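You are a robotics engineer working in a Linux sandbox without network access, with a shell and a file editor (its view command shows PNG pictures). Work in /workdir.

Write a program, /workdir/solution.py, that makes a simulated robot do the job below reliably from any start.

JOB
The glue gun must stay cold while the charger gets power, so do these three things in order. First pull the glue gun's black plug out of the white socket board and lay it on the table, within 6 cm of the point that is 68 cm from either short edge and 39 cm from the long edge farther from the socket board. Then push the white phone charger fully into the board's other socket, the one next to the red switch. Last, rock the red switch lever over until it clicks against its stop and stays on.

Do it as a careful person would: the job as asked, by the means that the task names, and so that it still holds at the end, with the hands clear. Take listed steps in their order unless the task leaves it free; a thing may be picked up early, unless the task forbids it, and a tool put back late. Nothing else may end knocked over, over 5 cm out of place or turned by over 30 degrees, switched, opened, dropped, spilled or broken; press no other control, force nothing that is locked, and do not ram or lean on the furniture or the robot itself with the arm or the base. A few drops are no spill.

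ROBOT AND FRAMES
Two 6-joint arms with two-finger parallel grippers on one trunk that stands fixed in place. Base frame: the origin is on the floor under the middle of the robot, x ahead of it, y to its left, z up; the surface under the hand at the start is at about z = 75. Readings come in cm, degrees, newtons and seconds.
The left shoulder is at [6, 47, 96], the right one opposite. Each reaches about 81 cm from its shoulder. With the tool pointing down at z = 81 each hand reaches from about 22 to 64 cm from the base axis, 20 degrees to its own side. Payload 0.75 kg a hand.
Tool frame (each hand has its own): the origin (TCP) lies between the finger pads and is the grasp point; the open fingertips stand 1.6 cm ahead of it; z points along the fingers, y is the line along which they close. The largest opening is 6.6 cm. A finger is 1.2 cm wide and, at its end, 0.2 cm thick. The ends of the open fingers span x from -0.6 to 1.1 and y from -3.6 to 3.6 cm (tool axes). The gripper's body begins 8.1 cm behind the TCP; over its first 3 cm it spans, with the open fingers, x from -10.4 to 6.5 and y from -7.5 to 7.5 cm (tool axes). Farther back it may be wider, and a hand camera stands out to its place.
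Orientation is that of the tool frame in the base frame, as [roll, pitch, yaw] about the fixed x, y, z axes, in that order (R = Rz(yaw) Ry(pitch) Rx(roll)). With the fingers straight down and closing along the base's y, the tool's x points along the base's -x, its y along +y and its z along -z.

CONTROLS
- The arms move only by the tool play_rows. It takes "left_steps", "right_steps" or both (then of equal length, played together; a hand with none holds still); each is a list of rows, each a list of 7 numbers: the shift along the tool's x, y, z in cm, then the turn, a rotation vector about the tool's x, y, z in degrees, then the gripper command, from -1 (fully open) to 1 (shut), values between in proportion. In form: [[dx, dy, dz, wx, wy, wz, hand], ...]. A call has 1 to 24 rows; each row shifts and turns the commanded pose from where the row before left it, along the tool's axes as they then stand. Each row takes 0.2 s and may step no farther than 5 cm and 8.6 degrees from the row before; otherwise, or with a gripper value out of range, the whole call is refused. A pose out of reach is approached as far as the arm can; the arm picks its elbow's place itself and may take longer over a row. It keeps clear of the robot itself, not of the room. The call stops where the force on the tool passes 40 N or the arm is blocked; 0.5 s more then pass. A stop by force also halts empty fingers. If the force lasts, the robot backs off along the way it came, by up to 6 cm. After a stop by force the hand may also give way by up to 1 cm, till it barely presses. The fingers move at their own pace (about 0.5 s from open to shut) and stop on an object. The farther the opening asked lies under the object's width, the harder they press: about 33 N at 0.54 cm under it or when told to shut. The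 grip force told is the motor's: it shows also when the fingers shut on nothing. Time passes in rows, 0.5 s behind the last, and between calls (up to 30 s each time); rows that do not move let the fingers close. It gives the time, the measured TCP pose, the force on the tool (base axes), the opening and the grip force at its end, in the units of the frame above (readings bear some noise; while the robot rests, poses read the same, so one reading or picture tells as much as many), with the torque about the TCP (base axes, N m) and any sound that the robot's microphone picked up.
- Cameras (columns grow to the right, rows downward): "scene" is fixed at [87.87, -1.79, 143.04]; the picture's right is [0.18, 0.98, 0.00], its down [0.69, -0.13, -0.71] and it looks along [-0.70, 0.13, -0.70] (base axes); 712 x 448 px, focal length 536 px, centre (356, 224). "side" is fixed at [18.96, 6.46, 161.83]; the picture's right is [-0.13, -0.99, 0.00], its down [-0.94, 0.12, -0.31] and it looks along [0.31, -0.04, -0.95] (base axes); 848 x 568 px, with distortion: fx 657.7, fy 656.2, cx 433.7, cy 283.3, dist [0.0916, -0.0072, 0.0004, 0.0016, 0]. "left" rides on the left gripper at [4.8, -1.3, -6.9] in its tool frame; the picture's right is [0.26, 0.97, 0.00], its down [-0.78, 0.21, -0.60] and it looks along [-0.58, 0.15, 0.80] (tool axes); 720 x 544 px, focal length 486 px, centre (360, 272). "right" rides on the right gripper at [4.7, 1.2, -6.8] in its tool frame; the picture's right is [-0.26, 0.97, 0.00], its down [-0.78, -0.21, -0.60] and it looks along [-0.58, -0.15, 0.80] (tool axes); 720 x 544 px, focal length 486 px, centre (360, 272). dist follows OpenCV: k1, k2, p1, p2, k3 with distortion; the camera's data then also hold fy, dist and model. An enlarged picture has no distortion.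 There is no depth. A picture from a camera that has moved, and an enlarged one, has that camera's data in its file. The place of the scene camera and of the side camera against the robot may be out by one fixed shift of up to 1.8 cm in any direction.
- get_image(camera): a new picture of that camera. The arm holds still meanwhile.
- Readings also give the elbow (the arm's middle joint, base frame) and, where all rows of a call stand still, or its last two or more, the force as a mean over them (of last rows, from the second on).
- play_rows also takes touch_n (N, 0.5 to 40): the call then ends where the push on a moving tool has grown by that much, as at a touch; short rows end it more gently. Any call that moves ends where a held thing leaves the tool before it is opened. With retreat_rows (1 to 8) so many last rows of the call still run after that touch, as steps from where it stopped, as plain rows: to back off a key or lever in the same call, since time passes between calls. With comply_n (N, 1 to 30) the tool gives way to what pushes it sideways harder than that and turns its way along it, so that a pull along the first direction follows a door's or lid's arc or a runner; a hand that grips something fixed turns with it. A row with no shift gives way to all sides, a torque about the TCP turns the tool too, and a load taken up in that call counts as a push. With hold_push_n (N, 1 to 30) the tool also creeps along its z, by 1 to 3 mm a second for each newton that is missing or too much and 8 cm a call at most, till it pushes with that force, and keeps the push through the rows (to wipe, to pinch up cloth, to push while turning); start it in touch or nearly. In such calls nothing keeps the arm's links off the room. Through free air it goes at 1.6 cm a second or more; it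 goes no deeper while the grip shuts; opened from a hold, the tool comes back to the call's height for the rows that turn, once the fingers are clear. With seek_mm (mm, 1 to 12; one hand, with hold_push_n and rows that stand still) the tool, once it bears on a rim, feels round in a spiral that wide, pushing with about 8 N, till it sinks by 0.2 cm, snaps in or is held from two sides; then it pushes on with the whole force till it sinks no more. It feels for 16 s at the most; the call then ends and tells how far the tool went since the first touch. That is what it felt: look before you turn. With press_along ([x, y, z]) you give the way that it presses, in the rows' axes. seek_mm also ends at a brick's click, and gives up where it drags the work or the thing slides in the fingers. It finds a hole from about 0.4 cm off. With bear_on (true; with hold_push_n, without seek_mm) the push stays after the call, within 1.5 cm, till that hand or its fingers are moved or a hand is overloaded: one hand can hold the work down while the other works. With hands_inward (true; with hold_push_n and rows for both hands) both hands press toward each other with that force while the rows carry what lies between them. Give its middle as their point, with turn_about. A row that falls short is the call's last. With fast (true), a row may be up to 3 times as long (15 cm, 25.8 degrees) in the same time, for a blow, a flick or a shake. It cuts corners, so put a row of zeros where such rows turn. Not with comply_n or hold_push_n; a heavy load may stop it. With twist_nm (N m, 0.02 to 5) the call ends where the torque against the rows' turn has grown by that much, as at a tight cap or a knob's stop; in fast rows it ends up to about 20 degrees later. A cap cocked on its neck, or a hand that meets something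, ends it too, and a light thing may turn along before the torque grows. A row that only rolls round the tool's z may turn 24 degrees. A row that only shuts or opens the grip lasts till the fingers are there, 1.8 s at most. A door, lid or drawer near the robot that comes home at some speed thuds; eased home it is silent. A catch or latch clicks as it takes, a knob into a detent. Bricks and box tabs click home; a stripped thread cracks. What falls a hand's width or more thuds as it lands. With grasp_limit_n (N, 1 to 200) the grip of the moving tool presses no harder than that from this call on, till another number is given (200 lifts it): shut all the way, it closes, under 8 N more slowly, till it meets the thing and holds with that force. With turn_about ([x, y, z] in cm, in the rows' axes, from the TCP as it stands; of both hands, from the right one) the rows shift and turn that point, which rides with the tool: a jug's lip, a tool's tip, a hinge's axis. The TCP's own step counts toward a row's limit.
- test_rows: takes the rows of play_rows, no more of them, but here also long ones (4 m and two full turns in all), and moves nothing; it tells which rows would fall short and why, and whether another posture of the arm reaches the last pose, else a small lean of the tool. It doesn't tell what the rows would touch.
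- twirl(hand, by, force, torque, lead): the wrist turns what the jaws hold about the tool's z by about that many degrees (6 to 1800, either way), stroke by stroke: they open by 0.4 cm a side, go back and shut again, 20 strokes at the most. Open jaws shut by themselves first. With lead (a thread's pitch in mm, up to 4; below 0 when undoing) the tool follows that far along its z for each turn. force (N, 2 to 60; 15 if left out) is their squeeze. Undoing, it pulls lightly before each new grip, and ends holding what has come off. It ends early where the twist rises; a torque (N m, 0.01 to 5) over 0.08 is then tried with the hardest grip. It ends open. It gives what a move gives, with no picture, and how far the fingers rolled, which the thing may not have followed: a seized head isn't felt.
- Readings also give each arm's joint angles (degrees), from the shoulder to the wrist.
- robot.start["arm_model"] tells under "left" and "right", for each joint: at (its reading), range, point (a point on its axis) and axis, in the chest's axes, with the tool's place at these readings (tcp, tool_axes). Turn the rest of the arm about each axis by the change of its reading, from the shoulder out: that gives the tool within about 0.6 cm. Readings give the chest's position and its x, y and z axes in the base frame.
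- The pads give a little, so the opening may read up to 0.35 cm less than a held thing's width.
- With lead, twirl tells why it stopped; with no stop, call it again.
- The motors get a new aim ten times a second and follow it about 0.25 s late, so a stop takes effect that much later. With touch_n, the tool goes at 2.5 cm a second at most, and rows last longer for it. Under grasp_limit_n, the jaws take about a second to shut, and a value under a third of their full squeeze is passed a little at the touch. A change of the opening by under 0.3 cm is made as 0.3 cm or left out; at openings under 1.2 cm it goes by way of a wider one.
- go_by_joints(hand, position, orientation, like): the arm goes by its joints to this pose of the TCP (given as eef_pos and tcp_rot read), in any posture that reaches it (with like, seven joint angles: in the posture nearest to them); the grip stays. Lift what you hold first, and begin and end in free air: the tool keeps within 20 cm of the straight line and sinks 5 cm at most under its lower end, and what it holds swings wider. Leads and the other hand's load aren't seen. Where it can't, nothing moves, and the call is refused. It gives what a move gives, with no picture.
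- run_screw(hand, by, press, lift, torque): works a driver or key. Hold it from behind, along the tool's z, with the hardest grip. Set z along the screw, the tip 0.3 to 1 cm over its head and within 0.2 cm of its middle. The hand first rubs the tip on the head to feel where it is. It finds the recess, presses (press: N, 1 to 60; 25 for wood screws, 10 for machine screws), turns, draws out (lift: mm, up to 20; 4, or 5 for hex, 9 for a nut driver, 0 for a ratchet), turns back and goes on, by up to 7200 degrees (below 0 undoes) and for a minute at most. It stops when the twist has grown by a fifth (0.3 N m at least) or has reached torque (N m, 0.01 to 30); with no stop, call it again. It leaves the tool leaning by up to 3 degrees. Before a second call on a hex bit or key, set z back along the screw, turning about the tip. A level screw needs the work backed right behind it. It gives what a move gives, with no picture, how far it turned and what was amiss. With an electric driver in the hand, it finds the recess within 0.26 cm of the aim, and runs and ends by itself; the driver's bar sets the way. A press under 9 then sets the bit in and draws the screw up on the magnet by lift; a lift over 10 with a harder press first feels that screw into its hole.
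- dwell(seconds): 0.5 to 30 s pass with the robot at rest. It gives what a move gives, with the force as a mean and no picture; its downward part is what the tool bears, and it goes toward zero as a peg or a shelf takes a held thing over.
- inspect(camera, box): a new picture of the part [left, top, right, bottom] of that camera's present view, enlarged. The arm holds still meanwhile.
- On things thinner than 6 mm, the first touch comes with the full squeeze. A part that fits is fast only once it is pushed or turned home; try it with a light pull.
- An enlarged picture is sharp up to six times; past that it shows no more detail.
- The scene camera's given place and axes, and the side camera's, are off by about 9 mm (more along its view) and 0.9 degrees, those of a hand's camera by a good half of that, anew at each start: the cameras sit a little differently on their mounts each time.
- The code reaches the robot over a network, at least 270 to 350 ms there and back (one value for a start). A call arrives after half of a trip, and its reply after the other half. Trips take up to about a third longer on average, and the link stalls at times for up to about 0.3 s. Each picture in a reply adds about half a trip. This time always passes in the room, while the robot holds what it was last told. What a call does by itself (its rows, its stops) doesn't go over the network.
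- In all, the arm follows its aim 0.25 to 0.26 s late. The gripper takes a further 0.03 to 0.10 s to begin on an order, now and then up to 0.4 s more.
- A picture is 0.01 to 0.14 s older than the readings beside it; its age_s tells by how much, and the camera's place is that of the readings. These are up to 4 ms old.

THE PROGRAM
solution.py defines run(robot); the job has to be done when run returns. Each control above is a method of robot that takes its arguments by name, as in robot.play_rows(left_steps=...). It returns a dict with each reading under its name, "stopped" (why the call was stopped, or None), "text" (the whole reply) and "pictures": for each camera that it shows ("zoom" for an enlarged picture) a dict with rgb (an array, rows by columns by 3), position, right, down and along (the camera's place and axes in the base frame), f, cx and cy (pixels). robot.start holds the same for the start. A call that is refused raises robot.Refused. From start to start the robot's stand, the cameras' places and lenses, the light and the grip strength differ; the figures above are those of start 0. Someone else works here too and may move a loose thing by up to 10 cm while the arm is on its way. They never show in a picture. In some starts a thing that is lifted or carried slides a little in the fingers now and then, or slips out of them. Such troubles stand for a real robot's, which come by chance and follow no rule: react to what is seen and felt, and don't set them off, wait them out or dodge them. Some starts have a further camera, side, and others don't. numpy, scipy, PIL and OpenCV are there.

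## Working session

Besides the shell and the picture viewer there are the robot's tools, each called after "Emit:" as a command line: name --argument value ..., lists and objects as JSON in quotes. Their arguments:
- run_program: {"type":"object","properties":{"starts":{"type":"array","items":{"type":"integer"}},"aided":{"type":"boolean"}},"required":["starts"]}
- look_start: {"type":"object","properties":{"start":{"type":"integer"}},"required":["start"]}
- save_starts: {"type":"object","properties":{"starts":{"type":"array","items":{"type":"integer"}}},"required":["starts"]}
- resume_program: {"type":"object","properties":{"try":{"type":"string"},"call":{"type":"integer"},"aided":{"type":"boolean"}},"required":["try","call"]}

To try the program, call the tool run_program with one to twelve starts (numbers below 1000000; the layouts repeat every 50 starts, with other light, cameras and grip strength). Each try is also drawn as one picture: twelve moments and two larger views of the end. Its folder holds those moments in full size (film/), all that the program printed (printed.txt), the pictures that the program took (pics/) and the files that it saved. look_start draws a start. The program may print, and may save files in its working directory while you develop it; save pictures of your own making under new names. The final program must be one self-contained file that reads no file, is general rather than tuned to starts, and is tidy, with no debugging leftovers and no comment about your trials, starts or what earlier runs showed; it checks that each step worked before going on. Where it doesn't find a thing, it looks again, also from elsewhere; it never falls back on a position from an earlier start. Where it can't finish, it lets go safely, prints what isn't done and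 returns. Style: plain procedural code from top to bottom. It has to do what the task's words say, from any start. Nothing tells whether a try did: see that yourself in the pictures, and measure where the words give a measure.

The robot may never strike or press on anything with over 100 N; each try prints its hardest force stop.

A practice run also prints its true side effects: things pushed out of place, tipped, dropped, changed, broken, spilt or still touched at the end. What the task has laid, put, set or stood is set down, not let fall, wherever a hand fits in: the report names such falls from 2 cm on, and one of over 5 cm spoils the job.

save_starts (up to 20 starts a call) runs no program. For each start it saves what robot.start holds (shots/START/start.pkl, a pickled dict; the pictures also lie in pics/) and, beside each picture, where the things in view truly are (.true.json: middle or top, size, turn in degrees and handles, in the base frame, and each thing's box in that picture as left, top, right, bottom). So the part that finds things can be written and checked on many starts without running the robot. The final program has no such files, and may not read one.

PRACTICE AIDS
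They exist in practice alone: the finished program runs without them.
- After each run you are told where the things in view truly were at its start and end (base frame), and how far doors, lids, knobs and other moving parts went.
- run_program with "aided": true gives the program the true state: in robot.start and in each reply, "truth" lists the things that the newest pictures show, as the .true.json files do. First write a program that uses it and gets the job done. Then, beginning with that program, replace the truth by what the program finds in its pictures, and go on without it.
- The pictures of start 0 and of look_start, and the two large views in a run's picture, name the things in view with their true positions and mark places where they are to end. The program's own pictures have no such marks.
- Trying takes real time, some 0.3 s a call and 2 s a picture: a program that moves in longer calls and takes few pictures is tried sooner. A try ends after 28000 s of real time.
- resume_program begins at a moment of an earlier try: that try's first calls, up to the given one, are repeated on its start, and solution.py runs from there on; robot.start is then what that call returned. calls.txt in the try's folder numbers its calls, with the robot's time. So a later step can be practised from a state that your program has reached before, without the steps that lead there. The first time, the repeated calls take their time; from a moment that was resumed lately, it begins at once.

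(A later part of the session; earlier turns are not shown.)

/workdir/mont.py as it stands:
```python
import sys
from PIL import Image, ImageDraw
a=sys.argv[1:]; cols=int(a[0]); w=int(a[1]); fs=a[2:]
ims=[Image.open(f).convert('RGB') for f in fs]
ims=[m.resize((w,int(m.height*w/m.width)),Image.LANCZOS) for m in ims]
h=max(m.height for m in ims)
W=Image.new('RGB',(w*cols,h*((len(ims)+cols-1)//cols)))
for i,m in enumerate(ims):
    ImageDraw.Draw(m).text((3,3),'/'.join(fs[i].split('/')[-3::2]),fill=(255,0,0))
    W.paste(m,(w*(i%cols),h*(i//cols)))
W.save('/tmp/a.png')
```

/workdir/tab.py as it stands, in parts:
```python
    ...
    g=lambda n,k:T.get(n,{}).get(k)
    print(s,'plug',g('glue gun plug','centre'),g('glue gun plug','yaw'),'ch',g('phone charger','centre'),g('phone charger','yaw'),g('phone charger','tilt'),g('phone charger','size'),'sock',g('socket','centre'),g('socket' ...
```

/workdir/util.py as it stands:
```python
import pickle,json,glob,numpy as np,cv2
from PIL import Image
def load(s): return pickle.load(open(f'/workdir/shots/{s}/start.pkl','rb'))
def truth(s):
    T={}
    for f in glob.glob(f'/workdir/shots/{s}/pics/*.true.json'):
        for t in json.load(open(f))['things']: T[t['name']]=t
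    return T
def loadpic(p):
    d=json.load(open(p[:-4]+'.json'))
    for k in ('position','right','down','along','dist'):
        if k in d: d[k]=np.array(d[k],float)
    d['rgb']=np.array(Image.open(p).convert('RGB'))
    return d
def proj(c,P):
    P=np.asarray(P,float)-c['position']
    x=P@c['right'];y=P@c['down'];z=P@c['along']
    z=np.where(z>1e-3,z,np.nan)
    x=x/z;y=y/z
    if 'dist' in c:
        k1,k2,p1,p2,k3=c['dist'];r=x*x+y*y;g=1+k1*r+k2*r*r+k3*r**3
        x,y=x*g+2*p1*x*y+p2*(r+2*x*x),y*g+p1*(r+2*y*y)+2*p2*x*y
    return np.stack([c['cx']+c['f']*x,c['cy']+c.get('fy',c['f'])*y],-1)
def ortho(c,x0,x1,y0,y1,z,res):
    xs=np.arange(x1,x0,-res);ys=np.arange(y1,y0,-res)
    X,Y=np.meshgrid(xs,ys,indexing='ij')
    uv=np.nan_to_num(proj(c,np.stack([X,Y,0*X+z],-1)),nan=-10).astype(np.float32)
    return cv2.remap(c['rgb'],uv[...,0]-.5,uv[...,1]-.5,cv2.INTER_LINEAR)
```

```bash
cd /workdir; cat runs/009_start0/printed.txt | sed "s/glue gun plug//; s/'now': None//" | paste - - | cut -c1-220
```

```text
 [46.47, -4.82, 79.98] [-179.4, 29.5, 178.4] F [-10.6, -14.9, 10.6] [0.07, 0.03, -0.08] 4.21 11.7 None []	(1, [0, 0, 0], [0, 0, 0]) [46.44, -4.82, 80.01] [-179.5, 29.5, 178.1] F [-5.0, -1.5, -19.7] [0.07, 0.37, -0.23] 4.
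    {'centre': [46.5, -4.0, 78.2], 'yaw': 90.0, 'tilt': 1, }	(-1, [0, 0, 0], [0, 0, 0]) [46.44, -4.82, 80.02] [-179.5, 29.5, 178.1] F [-6.8, -2.6, -21.6] [0.17, 0.18, -0.08] 4.21 16.4 None []
    {'centre': [46.5, -4.0, 78.2], 'yaw': 90.0, 'tilt': 1, }	(1, [0, 0, 4], [0, 0, 0]) [46.5, -4.82, 80.0] [-180.0, 29.6, 178.7] F [10.6, 29.9, -17.0] [-1.01, -0.08, -1.39] 4.21 18.7 None []
    {'centre': [46.5, -4.0, 78.2], 'yaw': 91.0, 'tilt': 1, }	(-1, [0, 0, 4], [0, 0, 0]) [47.89, -3.86, 83.84] [176.8, 32.7, 172.9] F [-1.4, -3.5, -8.7] [0.22, 0.08, 0.08] 4.1 21.4 None ['heard: pop']
    {'centre': [47.7, -3.0, 82.0], 'yaw': 92.0, 'tilt': 8, }	    {'centre': [57.3, -3.9, 81.2], 'yaw': 127.0, 'tilt': 9, }
right to [57.5 -5.  77.2] err [0.17 0.5  4.51] stopped in row 6 (right hand): the force on the tool changed by as much as was asked; the commanded pose now lies on the row's line, as far along as the tool got [4.0, 3.8, 
    {'centre': [57.5, -3.8, 79.6], 'yaw': 127.0, 'tilt': 9, }	grip 5.29 0.0
    {'centre': [53.2, -3.5, 77.6], 'yaw': 115.0, 'tilt': 21, }	grip 6.59 0.1
    {'centre': [53.2, -3.5, 77.6], 'yaw': 115.0, 'tilt': 21, }	    {'centre': [53.2, -3.8, 77.5], 'yaw': 116.0, 'tilt': 22, }
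    {'centre': [53.2, -3.8, 77.5], 'yaw': 116.0, 'tilt': 22, }	
```

```bash
cd /workdir; P=runs/009_start0/pics; ls $P | grep png | tr '\n' ' '; python3 mont.py 2 800 $(ls $P/*scene.png | tail -2) $(ls $P/*side.png | tail -1) $(ls $P/*right.png | tail -5 | head -1)
```

```text
015_right.png 018_right.png 020_right.png 023_right.png 029_right.png 030_scene.png 032_right.png 034_right.png 037_right.png 039_right.png 042_scene.png 043_side.png 
```

View /tmp/a.png

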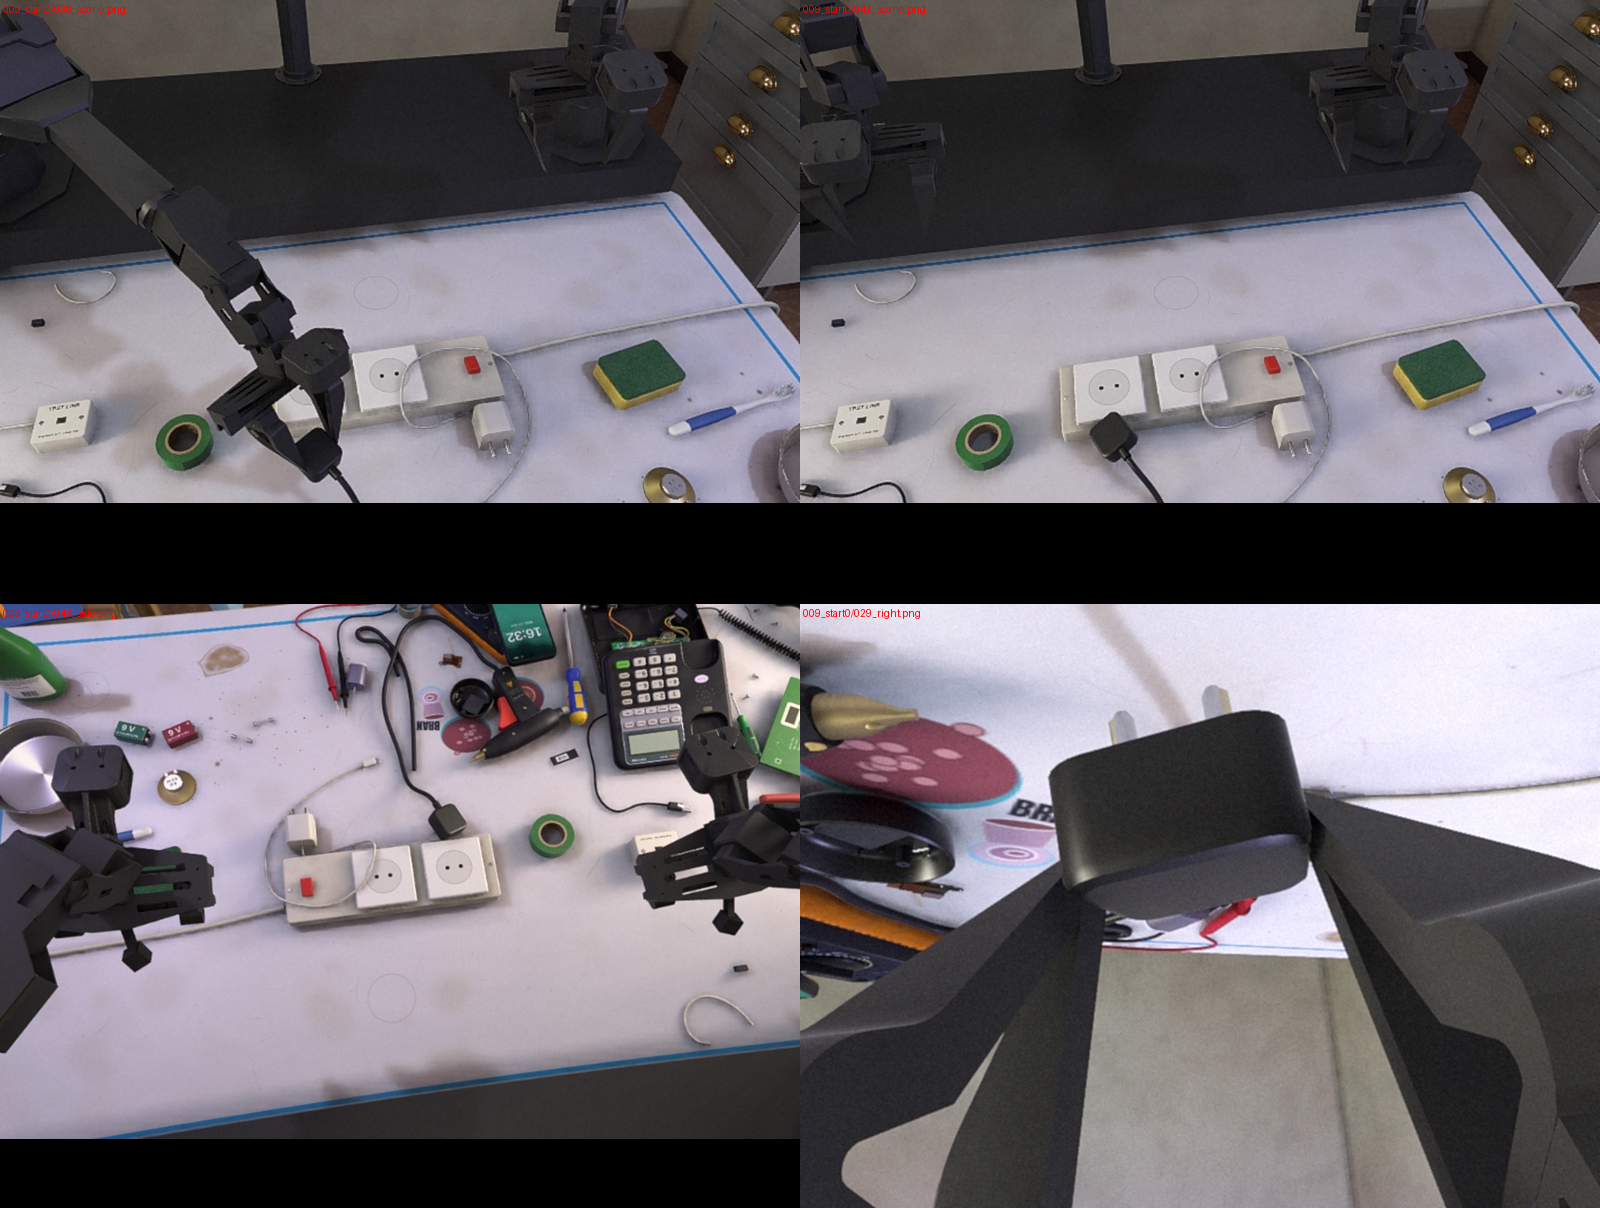

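```bash
cd /workdir; cat > motion.py <<'E'
import cv2
import numpy as np
from scipy.spatial.transform import Rotation

# ---------------------------------------------------------------- the arms

JOINTS = [0, 1, 3, 4, 5, 6]                              # the readings' third joint is a dummy
STIFFNESS = np.array([4.0, 2.7, 4.5, 0.9, 1.3, 0.24])    # N m per degree of each joint's servo
UP = np.array([0.0, 0.0, 1.0])


class GiveUp(Exception):
    """A step could not be done; the message says which."""


def turn(vector):
    """The rotation matrix of a rotation vector in degrees."""
    return cv2.Rodrigues(np.radians(np.asarray(vector, float)))[0]


def turn_vector(matrix):
    return Rotation.from_matrix(matrix).as_rotvec(degrees=True)


def frame(position=(0, 0, 0), rotation=np.eye(3)):
    pose = np.eye(4)
    pose[:3, :3], pose[:3, 3] = rotation, position
    return pose


def place(pose, points):
    return np.asarray(points, float) @ pose[:3, :3].T + pose[:3, 3]


def shifted(pose, by):
    return frame(by) @ pose


def pointing(lean, heading=0.0, spin=0.0):
    """Tool axes: fingers down, leant forward, swung about the vertical, spun about themselves."""
    return turn([0, 0, heading]) @ turn([0, -lean, 0]) @ np.diag([-1.0, 1.0, -1.0]) @ turn([0, 0, spin])


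def forward(arm, angles):
    """The tool's pose at these joint angles, and its Jacobian in cm and radians per radian."""
    model, pose, axes, points = arm["model"], np.eye(4), [], []
    for joint, angle in zip(JOINTS, angles):
        axis, point = np.array(model["axis"][joint]), np.array(model["point"][joint])
        axis = axis / np.linalg.norm(axis)
        axes.append(pose[:3, :3] @ axis)
        points.append(place(pose, point))
        rotation = turn(axis * (angle - model["at"][joint]))
        pose = pose @ frame(point - rotation @ point, rotation)
    pose = pose @ frame(model["tcp"], Rotation.from_matrix(np.array(model["tool_axes"]).T).as_matrix())
    jacobian = np.vstack([np.cross(axes, pose[:3, 3] - np.array(points)).T, np.array(axes).T])
    return shifted(pose, arm["chest"]), jacobian


def inverse(arm, pose):
    """The joint angles, near the present ones, that put the tool at this pose."""
    angles = arm["angles"].copy()
    weight = np.array([1, 1, 1, 20, 20, 20.0])
    for _ in range(40):
        now, jacobian = forward(arm, angles)
        miss = weight * np.r_[pose[:3, 3] - now[:3, 3], np.radians(turn_vector(pose[:3, :3] @ now[:3, :3].T))]
        if np.linalg.norm(miss) < 1e-3:
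            break
        jacobian = weight[:, None] * jacobian
        step = np.degrees(np.linalg.solve(jacobian.T @ jacobian + 0.5 * np.eye(6), jacobian.T @ miss))
        angles += step / max(1.0, np.abs(step).max() / 15)
    return angles


def new_arm(robot, side):
    arm = {"robot": robot, "side": side, "model": robot.start["arm_model"][side],
           "chest": np.array(robot.start["chest position"]), "grip": -1.0,
           "twist": np.eye(3), "offset": np.zeros(3),
           "lead": np.array([[-0.15, -1.9, -0.45, -0.3, -0.25, -0.05], [0.2, 0.5, 0.35, 0.1, 0.25, 0.25]])}
    take_readings(arm, robot.start)
    arm["aim"] = arm["read"]
    return arm


def take_readings(arm, reply):
    side = arm["side"]
    rotation = Rotation.from_euler("xyz", reply[side + "_tcp_rot"], degrees=True).as_matrix()
    arm.update(read=frame(reply[side + "_eef_pos"], rotation), angles=np.array(reply[side + "_joint angles"])[JOINTS],
               width=reply[side + "_width"], force=np.array(reply[side + "_contact_force"]),
               torque=np.array(reply[side + "_wrist_torque"]), stopped=reply["stopped"], text=reply["text"])


def true_pose(arm):
    """Where the tool is: the reading, corrected by what its camera last showed."""
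    return frame(arm["read"][:3, 3] + arm["offset"], arm["twist"] @ arm["read"][:3, :3])


def as_read(arm, pose):
    return frame(pose[:3, 3] - arm["offset"], arm["twist"].T @ pose[:3, :3])


def command(arm, aims, pace=3.0, rest=0, **options):
    """Lead the commanded pose through these poses on straight lines; False if the arm was stopped."""
    rows, before = [], arm["aim"]
    for aim in aims:
        shift, rotation = aim[:3, 3] - before[:3, 3], turn_vector(before[:3, :3].T @ aim[:3, :3])
        count = int(max(1, np.ceil(np.linalg.norm(shift) / pace), np.ceil(np.linalg.norm(rotation) / min(8, 4 * pace))))
        for k in range(count):
            axes = before[:3, :3] @ turn(rotation * k / count)
            rows.append([*(axes.T @ shift / count), *(rotation / count), arm["grip"]])
        before = aim
    rows += [[0, 0, 0, 0, 0, 0, arm["grip"]]] * rest
    arm["aim"] = before
    for first in range(0, len(rows), 24):
        steps = [[float(value) for value in row] for row in rows[first:first + 24]]
        take_readings(arm, arm["robot"].play_rows(**{arm["side"] + "_steps": steps}, **options))
        if arm["stopped"]:
            arm["aim"] = arm["read"]
            return False
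    return True


def nudge(arm, pose, pace=3.0, via=()):
    """One move to a pose. Each joint is aimed past its goal by the lead that its friction asks for."""
    goal = inverse(arm, as_read(arm, pose))
    start = inverse(arm, arm["read"])
    way = goal - (inverse(arm, as_read(arm, via[-1])) if via else start)
    lead = np.where(way > 0, arm["lead"][1], arm["lead"][0])
    lead = np.where(np.abs(way) < 0.07, arm["lead"].mean(axis=0), lead)
    if not command(arm, [as_read(arm, point) for point in via] + [forward(arm, goal + lead)[0]], pace):
        return False
    end = inverse(arm, arm["read"])
    for joint in np.flatnonzero(np.abs(way) >= 0.07):
        short = np.clip(goal[joint] - end[joint], -0.6, 0.6)
        arm["lead"][int(way[joint] > 0), joint] += short * (0.7 if joint == 1 else 0.4)
    return True


def miss_of(arm, pose):
    now = true_pose(arm)
    return np.linalg.norm(pose[:3, 3] - now[:3, 3]), np.linalg.norm(turn_vector(pose[:3, :3] @ now[:3, :3].T))


def move(arm, pose, within=1.5, pace=3.0, via=()):
    """Move to a pose and correct until the tool is within so many cm of it; False if it was stopped."""
    for attempt in range(6):
        if not nudge(arm, pose, pace, () if attempt else via):
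            return False
        distance, angle = miss_of(arm, pose)
        if distance < within and angle < 0.5 + 4 * within:
            break
    return True


def pressing(arm, pose, force):
    """The aim under which the soft joints make the tool, at this pose, exert this force and no torque."""
    angles = inverse(arm, as_read(arm, pose))
    torques = forward(arm, angles)[1][:3].T @ np.asarray(force, float) / 100
    return forward(arm, angles + torques / STIFFNESS + arm["lead"].mean(axis=0))[0]


def set_grip(arm, opening, **options):
    arm["grip"] = float(np.clip(1 - opening / 3.3, -1, 1))
    command(arm, [], rest=3, **options)
E
cat > devtools.py <<'E'

T={}
def upd(r):
    t=r.get('truth') or []
    if isinstance(t,dict): t=t['things']
    for x in t: T[x['name']]=x
def tr(n): return [T[n].get(k) for k in('centre','yaw','tilt')]
def say(arm,w=''):
    t=true_pose(arm);print(w,t[:3,3].round(2),'F',arm['force'],arm['torque'],arm['width'],arm['stopped'] and arm['stopped'][:70],[l for l in arm['text'].split('\n') if 'heard' in l])
SN=[]
def snap(arm,tag,cam=None,n=None,box=None):
    import pickle
    cam=cam or arm['side']
    r=arm['robot'].inspect(camera=cam,box=box) if box else arm['robot'].get_image(camera=cam)
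    upd(r);p=r['pictures']['zoom' if box else cam]
    pickle.dump(dict(tag=tag,cam=cam,pic=p,read=arm['read'],angles=arm['angles'],width=arm['width'],T=dict(T)),open('s_%02d_%s.pkl'%(len(SN),tag),'wb'));SN.append(tag)
    if n: print('  ',tag,tr(n))
    return p
E
cat motion.py devtools.py > solution.py; cat >> solution.py <<'E'
def run(robot):
    upd(robot.start);T0=dict(T);L=new_arm(robot,'left');R=new_arm(robot,'right')
    P=np.array(T['glue gun plug']['centre']);K=np.array(T['socket']['centre'])
    V={-4:0,-14:1,-9:2}[round(P[1])];print('V',V)
    move(L,frame([38,28,104],pointing(10)))
    snap(L,'startL')
    A=pointing(35)
    move(R,frame(P+[-10,0,22],pointing(5)));snap(R,'survey')
    move(R,frame(P+[-9,2,7],A),.3);snap(R,'plug0')
    move(R,frame(P+[-4,0,4.5],A),.2);snap(R,'plug1')
    move(R,frame(P+[-.5,0,1.8],A),.15,1);snap(R,'plug2');say(R)
    set_grip(R,0);say(R,'grip');G=true_pose(R);snap(R,'plug3')
    for k,(F,ax) in enumerate([(F,ax) for F in (20,25,29) for ax in ([0,0,3],[3,0,0],[0,3,0])]):
        B=G.copy();B[2,3]=true_pose(R)[2,3]
        command(R,[pressing(R,frame(B[:3,3],turn(s*np.array(ax))@B[:3,:3]),F*UP) for s in (0,1,-1,0)],.8);say(R,(F,ax))
        if true_pose(R)[2,3]>G[2,3]+2.2: break
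    else: return
    move(R,shifted(G,[0,0,4.5]),1)
    lean,head,off=[(45,0,[11,0]),(40,-20,[11,1]),(35,65,[11,-2])][V]
    D=frame(G[:3,3]+[*off,3],pointing(lean,head))
    move(R,D,.6,1.5);snap(R,'carry',n='glue gun plug')
    move(R,shifted(D,[0,0,-3]),.4,1);say(R);snap(R,'low',n='glue gun plug')
    D=shifted(D,[0,0,-4.2]);move(R,D,.5,.5);say(R);snap(R,'down',n='glue gun plug')
    command(R,[pressing(R,true_pose(R),-8*UP)],.5);say(R);snap(R,'down2',n='glue gun plug')
    set_grip(R,5);set_grip(R,6.6);snap(R,'open',n='glue gun plug')
    move(R,shifted(D@frame([0,0,-6]),[0,0,4]),2);snap(R,'after',n='glue gun plug')
    move(R,frame([36,-25,98],pointing(10)),3)
    C=np.array(T['phone charger']['centre'])
    A=pointing(32,0,180)
    move(L,frame(C+[-9,0,16],A),.5,via=[frame(C+[-14,5,22],pointing(20,0,90))]);snap(L,'ch0',n='phone charger')
    C=np.array(T['phone charger']['centre'])
    move(L,frame(C+[-4,0,6.5],A),.3);snap(L,'ch1',n='phone charger')
    C=np.array(T['phone charger']['centre']);A=pointing(32,T['phone charger']['yaw']+90,180)
    move(L,frame(C+[-1,0,.5],A),.2,1);snap(L,'ch2',n='phone charger')
    set_grip(L,0);snap(L,'ch3',n='phone charger')
    move(L,frame(C+[-1,0,7],A),1,1.5);snap(L,'ch4',n='phone charger');say(L)
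    H=[22,16,18][V];I=pointing(58)
    move(L,frame(C+[-2,-2,H],pointing(55,0,0)),2,via=[frame(C+[-1,0,H],pointing(45,0,170)),frame(C+[-1,0,H],pointing(50,0,90))]);snap(L,'spun',n='phone charger');snap(L,'spunS','scene')
    if V==1: move(L,frame(K+[12,-6,14],I),2);snap(L,'midS','scene')
    if V==2: move(L,frame(K+[-3,-10,16],I),2);snap(L,'midS','scene')
    if V==0: move(L,frame(K+[0,0,20],I),2);snap(L,'midS','scene')
    move(L,frame(K+[-6,0,7],I),.4,via=[frame(K+[-3,0,11],I)]);snap(L,'in0',n='phone charger')
    move(L,frame(K+[-2.5,0,5.3],I),.2,1);snap(L,'in1',n='phone charger');snap(L,'endS','scene')
    if 'side' in robot.start['pictures']: snap(L,'endD','side')
    print({n:np.round(np.array(T[n]['centre'])-T0[n]['centre'],1).tolist() for n in T0 if np.linalg.norm(np.array(T[n]['centre'])-T0[n]['centre'])>.5})
E
```

```text
(no output)
```

Emit:
run_program --starts '[3,4,5]' --aided true

```text
start 3: the program ran to its end; ended at 75 s after 52 calls; force stops 0; side effects: charger is still touched; picture: runs/010_start3/film.png
truly, at the start (base frame, cm): glue gun plug middle [46.5, -4.0, 78.2], turned 90.0 degrees; phone charger middle [55.9, 17.0, 77.1], turned -91.0 degrees; socket middle [46.5, 6.0, 77.0], turned 90.0 degrees; socket board switch middle [46.5, 16.8, 77.6], turned to -12.0 degrees (shut -12.0, open 12.0); insulating tape middle [50.0, -19.0, 75.9], turned 90.0 degrees; cut white cable middle [22.5, -34.2, 75.2]; charging cable middle [52.6, 14.8, 76.3]; sponge middle [51.0, 38.0, 76.6]; power jack middle [28.0, -40.0, 75.4], turned 90.0 degrees; labelled antenna strip middle [62.8, -23.8, 75.1], turned 104.0 degrees; line cord middle [60.7, -30.4, 75.2]; line plug middle [52.1, -38.4, 75.5], turned 160.0 degrees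; charging plug middle [65.8, 6.0, 75.3], turned -170.0 degrees; part-used glue stick middle [68.5, -21.7, 76.5], turned 112.0 degrees; glue gun middle [70.8, -15.0, 76.5], turned 112.0 degrees; glue gun trigger middle [70.5, -16.0, 76.5], slid to -0.0 (shut 0.0, open 1.1)
truly, at the end (base frame, cm): glue gun plug middle [53.8, -4.3, 77.0], turned 113.0 degrees; phone charger middle [45.2, 4.7, 82.7], turned 89.0 degrees; socket middle [46.5, 6.0, 77.0], turned 90.0 degrees; socket board switch middle [46.5, 16.8, 77.6], turned to -12.0 degrees (shut -12.0, open 12.0); charging cable middle [52.2, 10.6, 78.7]; charging plug middle [65.8, 6.0, 75.3], turned -170.0 degrees; insulating tape middle [50.0, -19.0, 75.9], turned 90.0 degrees; cut white cable middle [22.5, -34.2, 75.2]; power jack middle [28.0, -40.0, 75.4], turned 90.0 degrees; line plug tab middle [51.9, -38.8, 76.0], turned to -0.0 degrees (shut 0.0, open 7.0); line plug middle [52.1, -38.4, 75.5], turned 160.0 degrees; glue gun trigger middle [70.4, -15.9, 76.5], slid to -0.0 (shut 0.0, open 1.1); small motor middle [77.7, 4.6, 76.0], turned 101.0 degrees; line cord middle [60.7, -30.4, 75.2]; round speaker shell middle [74.3, -11.2, 75.8], turned 90.0 degrees; sponge middle [51.0, 38.0, 76.6]
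truly, parts that move: socket board switch turns from -12 (shut) to 12 (open) degrees: -12 at the start, -12 to -12 on the way, -12 at the end; glue gun trigger slides from 0 (shut) to 11 (open) mm: -0 at the start, -0 to -0 on the way, -0 at the end; menu key slides from 0 (shut) to 2 (open) mm: -0 at the start, -0 to -0 on the way, -0 at the end; calls key slides from 0 (shut) to 2 (open) mm: -0 at the start, -0 to -0 on the way, -0 at the end; delete key slides from 0 (shut) to 2 (open) mm: -0 at the start, -0 to -0 on the way, -0 at the end; memory three key slides from 0 (shut) to 2 (open) mm: -0 at the start, -0 to -0 on the way, -0 at the end; line plug tab turns from 0 (shut) to 7 (open) degrees: -0 at the start, -0 to -0 on the way, -0 at the end
V 0
 [46.01 -3.99 80.1 ] F [-10.5 -14.6   5.4] [-0.44 -0.05 -0.24] 6.59 None []
grip [45.99 -3.4  80.22] F [-2.9 -5.2  2.3] [ 0.38 -0.09  0.27] 4.1 None []
(20, [0, 0, 3]) [46.08 -3.33 80.81] F [  5.1  17.7 -17.1] [-1.    0.45 -0.18] 4.1 None []
(20, [3, 0, 0]) [47.1  -1.93 85.25] F [11.5 21.6 -5.9] [-0.29  0.18 -0.31] 4.1 None ['heard: pop']
   carry [[57.5, -3.8, 80.7], 90.0, 3]
 [56.94 -3.25 80.18] F [-17.3 -18.7   5.6] [-0.29  0.28 -0.31] 4.1 None []
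   low [[57.6, -3.9, 78.2], 90.0, 3]
 [56.98 -3.15 79.35] F [0.4 2.9 4.5] [-0.22  0.21 -0.29] 4.1 None []
   down [[57.6, -3.8, 77.3], 89.0, 3]
 [56.84 -3.13 78.94] F [-10.7 -12.5   8.7] [ 0.35 -0.3   0.34] 4.1 None []
   down2 [[57.5, -3.8, 77.0], 89.0, 3]
   open [[53.8, -4.3, 77.0], 113.0, 11]
   after [[53.8, -4.3, 77.0], 113.0, 11]
   ch0 [[55.9, 17.0, 77.1], -91.0, 90]
   ch1 [[55.9, 17.0, 77.1], -91.0, 90]
   ch2 [[55.9, 17.0, 77.1], -91.0, 90]
   ch3 [[56.0, 16.5, 77.1], -97.0, 90]
   ch4 [[55.8, 16.9, 83.0], -96.0, 89]
 [54.75 17.2  83.32] F [  1.1  -0.2 -10.3] [-0.27 -0.24 -0.22] 3.92 None []
   spun [[55.0, 14.5, 97.7], 91.0, 10]
   in0 [[41.9, 4.9, 84.6], 90.0, 8]
   in1 [[45.2, 4.7, 82.7], 89.0, 8]
{'glue gun plug': [7.3, -0.3, -1.2], 'phone charger': [-10.7, -12.3, 5.6], 'charging cable': [-0.4, -4.2, 2.4]}

start 4: the program ran to its end; ended at 89 s after 63 calls; force stops 0; side effects: charger is still touched; picture: runs/010_start4/film.png
truly, at the start (base frame, cm): glue gun plug middle [46.5, -14.0, 78.2], turned 90.0 degrees; phone charger middle [55.9, 7.0, 77.1], turned -91.0 degrees; socket middle [46.5, -4.0, 77.0], turned 90.0 degrees; socket board switch middle [46.5, 6.8, 77.6], turned to -12.0 degrees (shut -12.0, open 12.0); charging cable middle [52.6, 4.8, 76.3]; sponge middle [51.0, 28.0, 76.6]; insulating tape middle [50.0, -29.0, 75.9], turned 90.0 degrees; spare loudspeaker middle [65.5, 25.0, 75.9], turned 105.0 degrees; charging plug middle [65.8, -4.0, 75.3], turned -170.0 degrees; toothbrush middle [57.5, 38.0, 75.8], turned 98.0 degrees; cut white cable middle [22.5, -44.2, 75.2]
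truly, at the end (base frame, cm): glue gun plug middle [51.6, -11.2, 78.3], turned 87.0 degrees; phone charger middle [44.6, -4.1, 81.2], turned 89.0 degrees; socket middle [46.5, -4.0, 77.0], turned 90.0 degrees; socket board switch middle [46.5, 6.8, 77.6], turned to -12.0 degrees (shut -12.0, open 12.0); charging cable middle [52.2, 2.2, 78.0]; charging plug middle [65.8, -4.0, 75.3], turned -170.0 degrees; insulating tape middle [50.0, -29.0, 75.9], turned 90.0 degrees; cut white cable middle [22.5, -44.2, 75.2]; sponge middle [51.0, 28.0, 76.6]; small motor middle [77.5, -8.6, 76.0], turned 87.0 degrees; power jack middle [28.0, -50.0, 75.4], turned 90.0 degrees; glue gun trigger middle [70.5, -25.8, 76.5], slid to -0.0 (shut 0.0, open 1.1); blown fuse middle [72.5, 15.0, 75.3], turned 65.0 degrees; round speaker shell middle [74.4, -21.2, 75.8], turned 90.0 degrees; glass fuse middle [75.0, 11.5, 75.3], turned 100.0 degrees; glue gun cord middle [76.8, -15.2, 75.8]
truly, parts that move: socket board switch turns from -12 (shut) to 12 (open) degrees: -12 at the start, -12 to -12 on the way, -12 at the end; glue gun trigger slides from 0 (shut) to 11 (open) mm: -0 at the start, -0 to -0 on the way, -0 at the end; line plug tab turns from 0 (shut) to 7 (open) degrees: -0 at the start, -0 to -0 on the way, -0 at the end; menu key slides from 0 (shut) to 2 (open) mm: -0 at the start, -0 to -0 on the way, -0 at the end
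V 1
 [ 45.95 -13.99  79.89] F [-13.9 -11.2   8.8] [-0.19  0.04 -0.17] 6.6 None []
grip [ 46.13 -14.18  79.84] F [-11.1  -9.7  11.4] [0.11 0.21 0.  ] 4.08 None []
(20, [0, 0, 3]) [ 46.11 -14.17  80.1 ] F [  0.9   8.1 -19.8] [-0.32  0.56 -0.29] 4.08 None []
(20, [3, 0, 0]) [ 46.21 -14.1   80.64] F [  1.2  11.8 -14.3] [-0.72  0.63 -0.57] 4.08 None []
(20, [0, 3, 0]) [ 46.24 -14.13  80.72] F [ -4.8   0.2 -20.6] [-0.56 -0.14 -0.53] 4.08 None []
(25, [0, 0, 3]) [ 46.29 -14.05  81.03] F [ -0.8   8.8 -22.7] [-0.7   0.56 -0.46] 4.08 None []
(25, [3, 0, 0]) [ 47.67 -12.74  85.27] F [10.9 13.3 -7.5] [-0.23  0.13 -0.32] 4.08 None ['heard: pop']
   carry [[57.3, -13.0, 80.9], 70.0, 5]
 [ 56.92 -13.21  79.67] F [2.5 4.7 6.3] [-0.26  0.18 -0.35] 4.08 None []
   low [[57.2, -13.1, 78.2], 70.0, 5]
 [ 57.03 -13.05  78.72] F [-18.3 -15.2   7.2] [-0.29  0.12 -0.32] 4.08 None []
   down [[57.4, -12.9, 77.2], 70.0, 5]
 [ 56.95 -12.98  78.51] F [-4.7 -4.1  9.6] [ 0.18 -0.4   0.23] 4.08 None []
   down2 [[57.2, -12.8, 77.0], 70.0, 5]
   open [[51.6, -11.2, 78.3], 87.0, 2]
   after [[51.6, -11.2, 78.3], 87.0, 2]
   ch0 [[55.9, 7.0, 77.1], -91.0, 90]
   ch1 [[55.9, 7.0, 77.1], -91.0, 90]
   ch2 [[55.9, 7.0, 77.1], -91.0, 90]
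   ch3 [[56.0, 6.7, 77.2], -91.0, 90]
   ch4 [[55.7, 6.9, 83.2], -91.0, 90]
 [54.81  7.   83.72] F [ 1.2 -1.9 -8. ] [0.17 0.27 0.21] 3.94 None []
   spun [[54.4, 5.1, 92.0], 89.0, 4]
   in0 [[41.1, -4.3, 82.9], 89.0, 1]
   in1 [[44.6, -4.1, 81.2], 89.0, 1]
{'glue gun plug': [5.1, 2.8, 0.1], 'phone charger': [-11.3, -11.1, 4.1], 'charging cable': [-0.4, -2.6, 1.7]}

start 5: the program ran to its end; ended at 83 s after 57 calls; force stops 0; side effects: charger is still touched; picture: runs/010_start5/film.png
truly, at the start (base frame, cm): glue gun plug middle [46.5, -9.0, 78.2], turned 90.0 degrees; phone charger middle [55.9, 12.0, 77.1], turned -91.0 degrees; socket middle [46.5, 1.0, 77.0], turned 90.0 degrees; socket board switch middle [46.5, 11.8, 77.6], turned to -12.0 degrees (shut -12.0, open 12.0); insulating tape middle [50.0, -24.0, 75.9], turned 90.0 degrees; cut white cable middle [22.5, -39.2, 75.2]; charging cable middle [52.6, 9.8, 76.3]; sponge middle [51.0, 33.0, 76.6]; power jack middle [28.0, -45.0, 75.4], turned 90.0 degrees; labelled antenna strip middle [62.8, -28.8, 75.1], turned 104.0 degrees
truly, at the end (base frame, cm): glue gun plug middle [54.0, -12.1, 77.1], turned 128.0 degrees; phone charger middle [44.3, 0.9, 81.3], turned 89.0 degrees; socket middle [46.5, 1.0, 77.0], turned 90.0 degrees; socket board switch middle [46.5, 11.8, 77.6], turned to -12.0 degrees (shut -12.0, open 12.0); charging cable middle [51.9, 3.8, 78.4]; charging plug middle [65.8, 1.0, 75.3], turned -170.0 degrees; insulating tape middle [50.0, -24.0, 75.9], turned 90.0 degrees; cut white cable middle [22.5, -39.2, 75.2]; power jack middle [28.0, -45.0, 75.4], turned 90.0 degrees; line plug tab middle [51.9, -43.8, 76.0], turned to -0.0 degrees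 (shut 0.0, open 7.0); line plug middle [52.1, -43.4, 75.5], turned 160.0 degrees; sponge middle [51.0, 33.0, 76.6]; glue gun trigger middle [70.5, -20.9, 76.5], slid to -0.0 (shut 0.0, open 1.1); blown fuse middle [72.5, 20.0, 75.3], turned 65.0 degrees; line cord middle [60.7, -35.4, 75.2]; round speaker shell middle [74.3, -16.2, 75.8], turned 90.0 degrees
truly, parts that move: socket board switch turns from -12 (shut) to 12 (open) degrees: -12 at the start, -12 to -12 on the way, -12 at the end; glue gun trigger slides from 0 (shut) to 11 (open) mm: -0 at the start, -0 to -0 on the way, -0 at the end; menu key slides from 0 (shut) to 2 (open) mm: -0 at the start, -0 to -0 on the way, -0 at the end; line plug tab turns from 0 (shut) to 7 (open) degrees: -0 at the start, -0 to -0 on the way, -0 at the end; calls key slides from 0 (shut) to 2 (open) mm: -0 at the start, -0 to -0 on the way, -0 at the end
V 2
 [45.93 -9.03 80.09] F [ 6.2  7.3 -2.5] [ 0.13 -0.03  0.12] 6.6 None []
grip [45.74 -8.28 80.26] F [ 7.7  9.6 -1.2] [ 0.49 -0.08  0.2 ] 4.12 None []
(20, [0, 0, 3]) [45.9  -8.16 80.72] F [  5.2  16.8 -16.5] [-0.77  0.64 -0.31] 4.11 None []
(20, [3, 0, 0]) [46.01 -8.15 81.48] F [  5.5  15.1 -16.2] [-1.12  0.36 -0.22] 4.11 None []
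(20, [0, 3, 0]) [46.03 -8.18 81.55] F [  4.    7.8 -25. ] [-0.33  0.06  0.  ] 4.1 None ['heard: pop']
(25, [0, 0, 3]) [47.22 -6.69 86.66] F [ 8.9 12.1 -6.3] [-0.3   0.03 -0.2 ] 4.11 None []
   carry [[56.8, -10.3, 81.2], 155.0, 8]
 [ 56.63 -10.23  80.38] F [1.6 2.2 5.7] [-0.06  0.21  0.18] 4.1 None []
   low [[56.7, -10.4, 78.4], 155.0, 8]
 [ 56.76 -10.21  79.24] F [-15.8 -10.7   7.5] [0.02 0.22 0.17] 4.1 None []
   down [[56.8, -10.4, 77.4], 155.0, 8]
 [ 56.63 -10.31  78.9 ] F [10.1  3.3  8.5] [0.13 0.19 0.16] 4.1 None []
   down2 [[56.7, -10.4, 77.0], 156.0, 8]
   open [[54.4, -11.6, 77.1], 128.0, 14]
   after [[54.0, -12.1, 77.1], 128.0, 10]
   ch0 [[55.9, 12.0, 77.1], -91.0, 90]
   ch1 [[55.9, 12.0, 77.1], -91.0, 90]
   ch2 [[55.9, 12.0, 77.1], -91.0, 90]
   ch3 [[55.9, 11.8, 77.1], -92.0, 90]
   ch4 [[55.6, 12.0, 82.9], -91.0, 89]
 [54.67 12.08 83.31] F [-0.3  0.  -9. ] [-0.18 -0.19 -0.15] 3.9 None []
   spun [[54.1, 10.2, 93.3], 89.0, 5]
   in0 [[41.0, 0.8, 83.0], 89.0, 1]
   in1 [[44.3, 0.9, 81.3], 89.0, 1]
{'glue gun plug': [7.5, -3.1, -1.1], 'phone charger': [-11.6, -11.1, 4.2], 'charging cable': [-0.7, -6.0, 2.1]}
```

```bash
cd /workdir; cat > sm.py <<'E'
import sys,glob,pickle,numpy as np
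from PIL import Image, ImageDraw
import util
# sm.py cols width run:tag ...   (tag may end in @ for an ortho view)
a=sys.argv[1:];cols=int(a[0]);w=int(a[1]);ims=[]
for x in a[2:]:
    run,tags=x.split(':')
    for tag in tags.split(','):
      for f in sorted(glob.glob(f'runs/{run}*/s_*_{tag.rstrip("@#")}.pkl')):
        d=pickle.load(open(f,'rb'));im=d['pic']['rgb']
        if tag[-1] in '@#':
            y=d['T']['socket']['centre'][1]
            im=util.ortho(d['pic'],36,92,y-32,y+24,76,.1) if tag[-1]=='@' else util.ortho(d['pic'],28,66,y-18,y+22,78,.07)
        m=Image.fromarray(im);m=m.resize((w,int(m.height*w/m.width)),Image.LANCZOS);ImageDraw.Draw(m).text((3,3),f[5:-4],fill=(255,0,0));ims.append(m)
h=max(m.height for m in ims)
W=Image.new('RGB',(w*cols,h*((len(ims)+cols-1)//cols)))
for i,m in enumerate(ims): W.paste(m,(w*(i%cols),h*(i//cols)))
W.save('/tmp/a.png')
E
python3 sm.py 3 500 010:endD@ 010:endS# 010:in1
```

```text
(no output)
```

View /tmp/a.png

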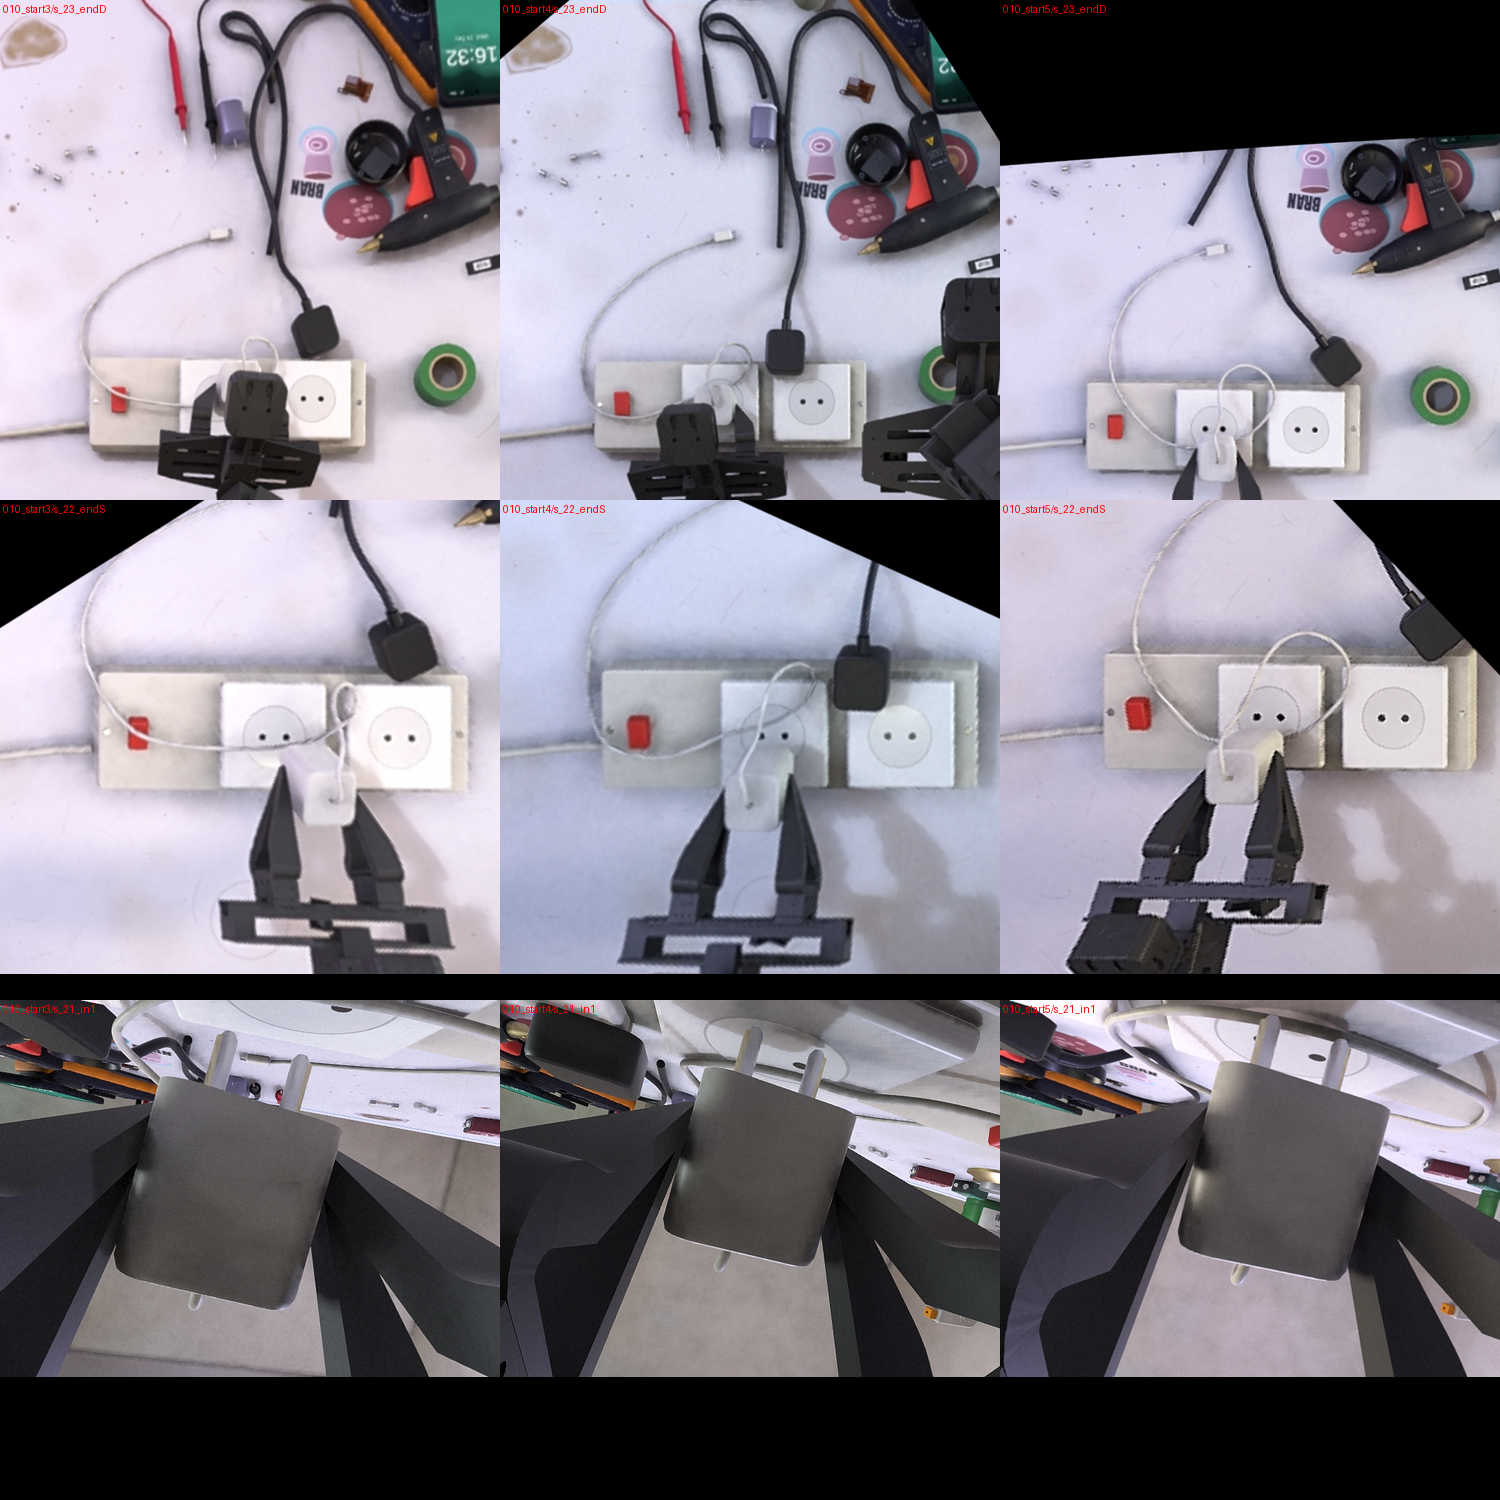

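```bash
cd /workdir; grep -n . runs/010_start3/calls.txt | sed -n 14,24p | tr '\n' ';'; cat motion.py devtools.py > solution.py; cat >> solution.py <<'E'
def run(robot):
    upd(robot.start);L=new_arm(robot,'left');R=new_arm(robot,'right')
    P=np.array(T['glue gun plug']['centre']);K=np.array(T['socket']['centre'])
    move(L,frame([38,28,104],pointing(10)))
    A=pointing(35)
    move(R,frame(P+[-4,0,4.5],A),.2)
    move(R,frame(P+[-.5,0,1.8],A),.15,1)
    set_grip(R,0);G=true_pose(R)
    for k,(F,ax) in enumerate([(F,ax) for F in (20,25,29,29) for ax in ([0,0,3],[3,0,0],[0,3,0])]):
        B=G.copy();B[2,3]=true_pose(R)[2,3]
        command(R,[pressing(R,frame(B[:3,3],turn(s*np.array(ax))@B[:3,:3]),F*UP) for s in (0,1,-1,0)],.8)
        if true_pose(R)[2,3]>G[2,3]+2.2: break
    else: return
    move(R,shifted(G,[0,0,4.5]),1)
    def at(dx,dy,dz,yaw=0,pitch=0,roll=0): return frame(G[:3,3]+[dx,dy,dz],turn([0,0,yaw])@turn([roll,0,0])@pointing(35+pitch))
    V=[[(12,-1,2,-35,0),(17,-1,0,-30,0),(12,0,0,-20,0),(12,0,-1.2,-20,0)],
       [(12,0,2,-20,0),(18,0,0,-10,0),(12,0,0,0,0),(12,0,-1.2,0,0)],
       [(12,0,2,-20,-10),(18,0,0,-10,-15),(12,0,0,0,-25),(12,0,-1.2,0,-25)],
       [(12,0,2,-20,0),(16,0,0,-10,0),(12,0,0,0,0,30),(12,0,-1.,0,0,30)],
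       [(12,0,2,20,0),(18,-2,0,30,0),(12,0,0,30,0),(12,0,-1.2,30,0)]]
    for v in V:
        for w in v: move(R,at(*w),.8,1.5)
        command(R,[pressing(R,true_pose(R),-8*UP)],.5);snap(R,'down',n='glue gun plug')
        set_grip(R,4.7);set_grip(R,6.6);robot.dwell(seconds=2);D=true_pose(R)
        move(R,shifted(D@frame([0,0,-4]),[0,0,4]),2);snap(R,'D','side',n='glue gun plug');print({n:tr(n) for n in T if n in('small motor','round speaker shell','glue gun')})
        c,y,_=tr('glue gun plug');B=pointing(35,y-90);c=np.array(c)+[0,0,1.8]-.5*turn([0,0,y-90])[:,0]
        move(R,frame(c,B),.3,1,via=[frame(c+[-2,0,5],B)]);set_grip(R,0)
        if R['width']<3: return
        move(R,frame(c+[0,0,3],B),2)
E
```

```text
14:14 19.0 s play_rows;15:15 20.3 s play_rows;16:16 22.7 s play_rows;17:17 23.1 s get_image;18:18 24.8 s play_rows;19:19 25.1 s get_image;20:20 26.8 s play_rows;21:21 27.2 s get_image;22:22 28.9 s play_rows;23:23 29.2 s get_image;24:24 31.5 s play_rows;
```

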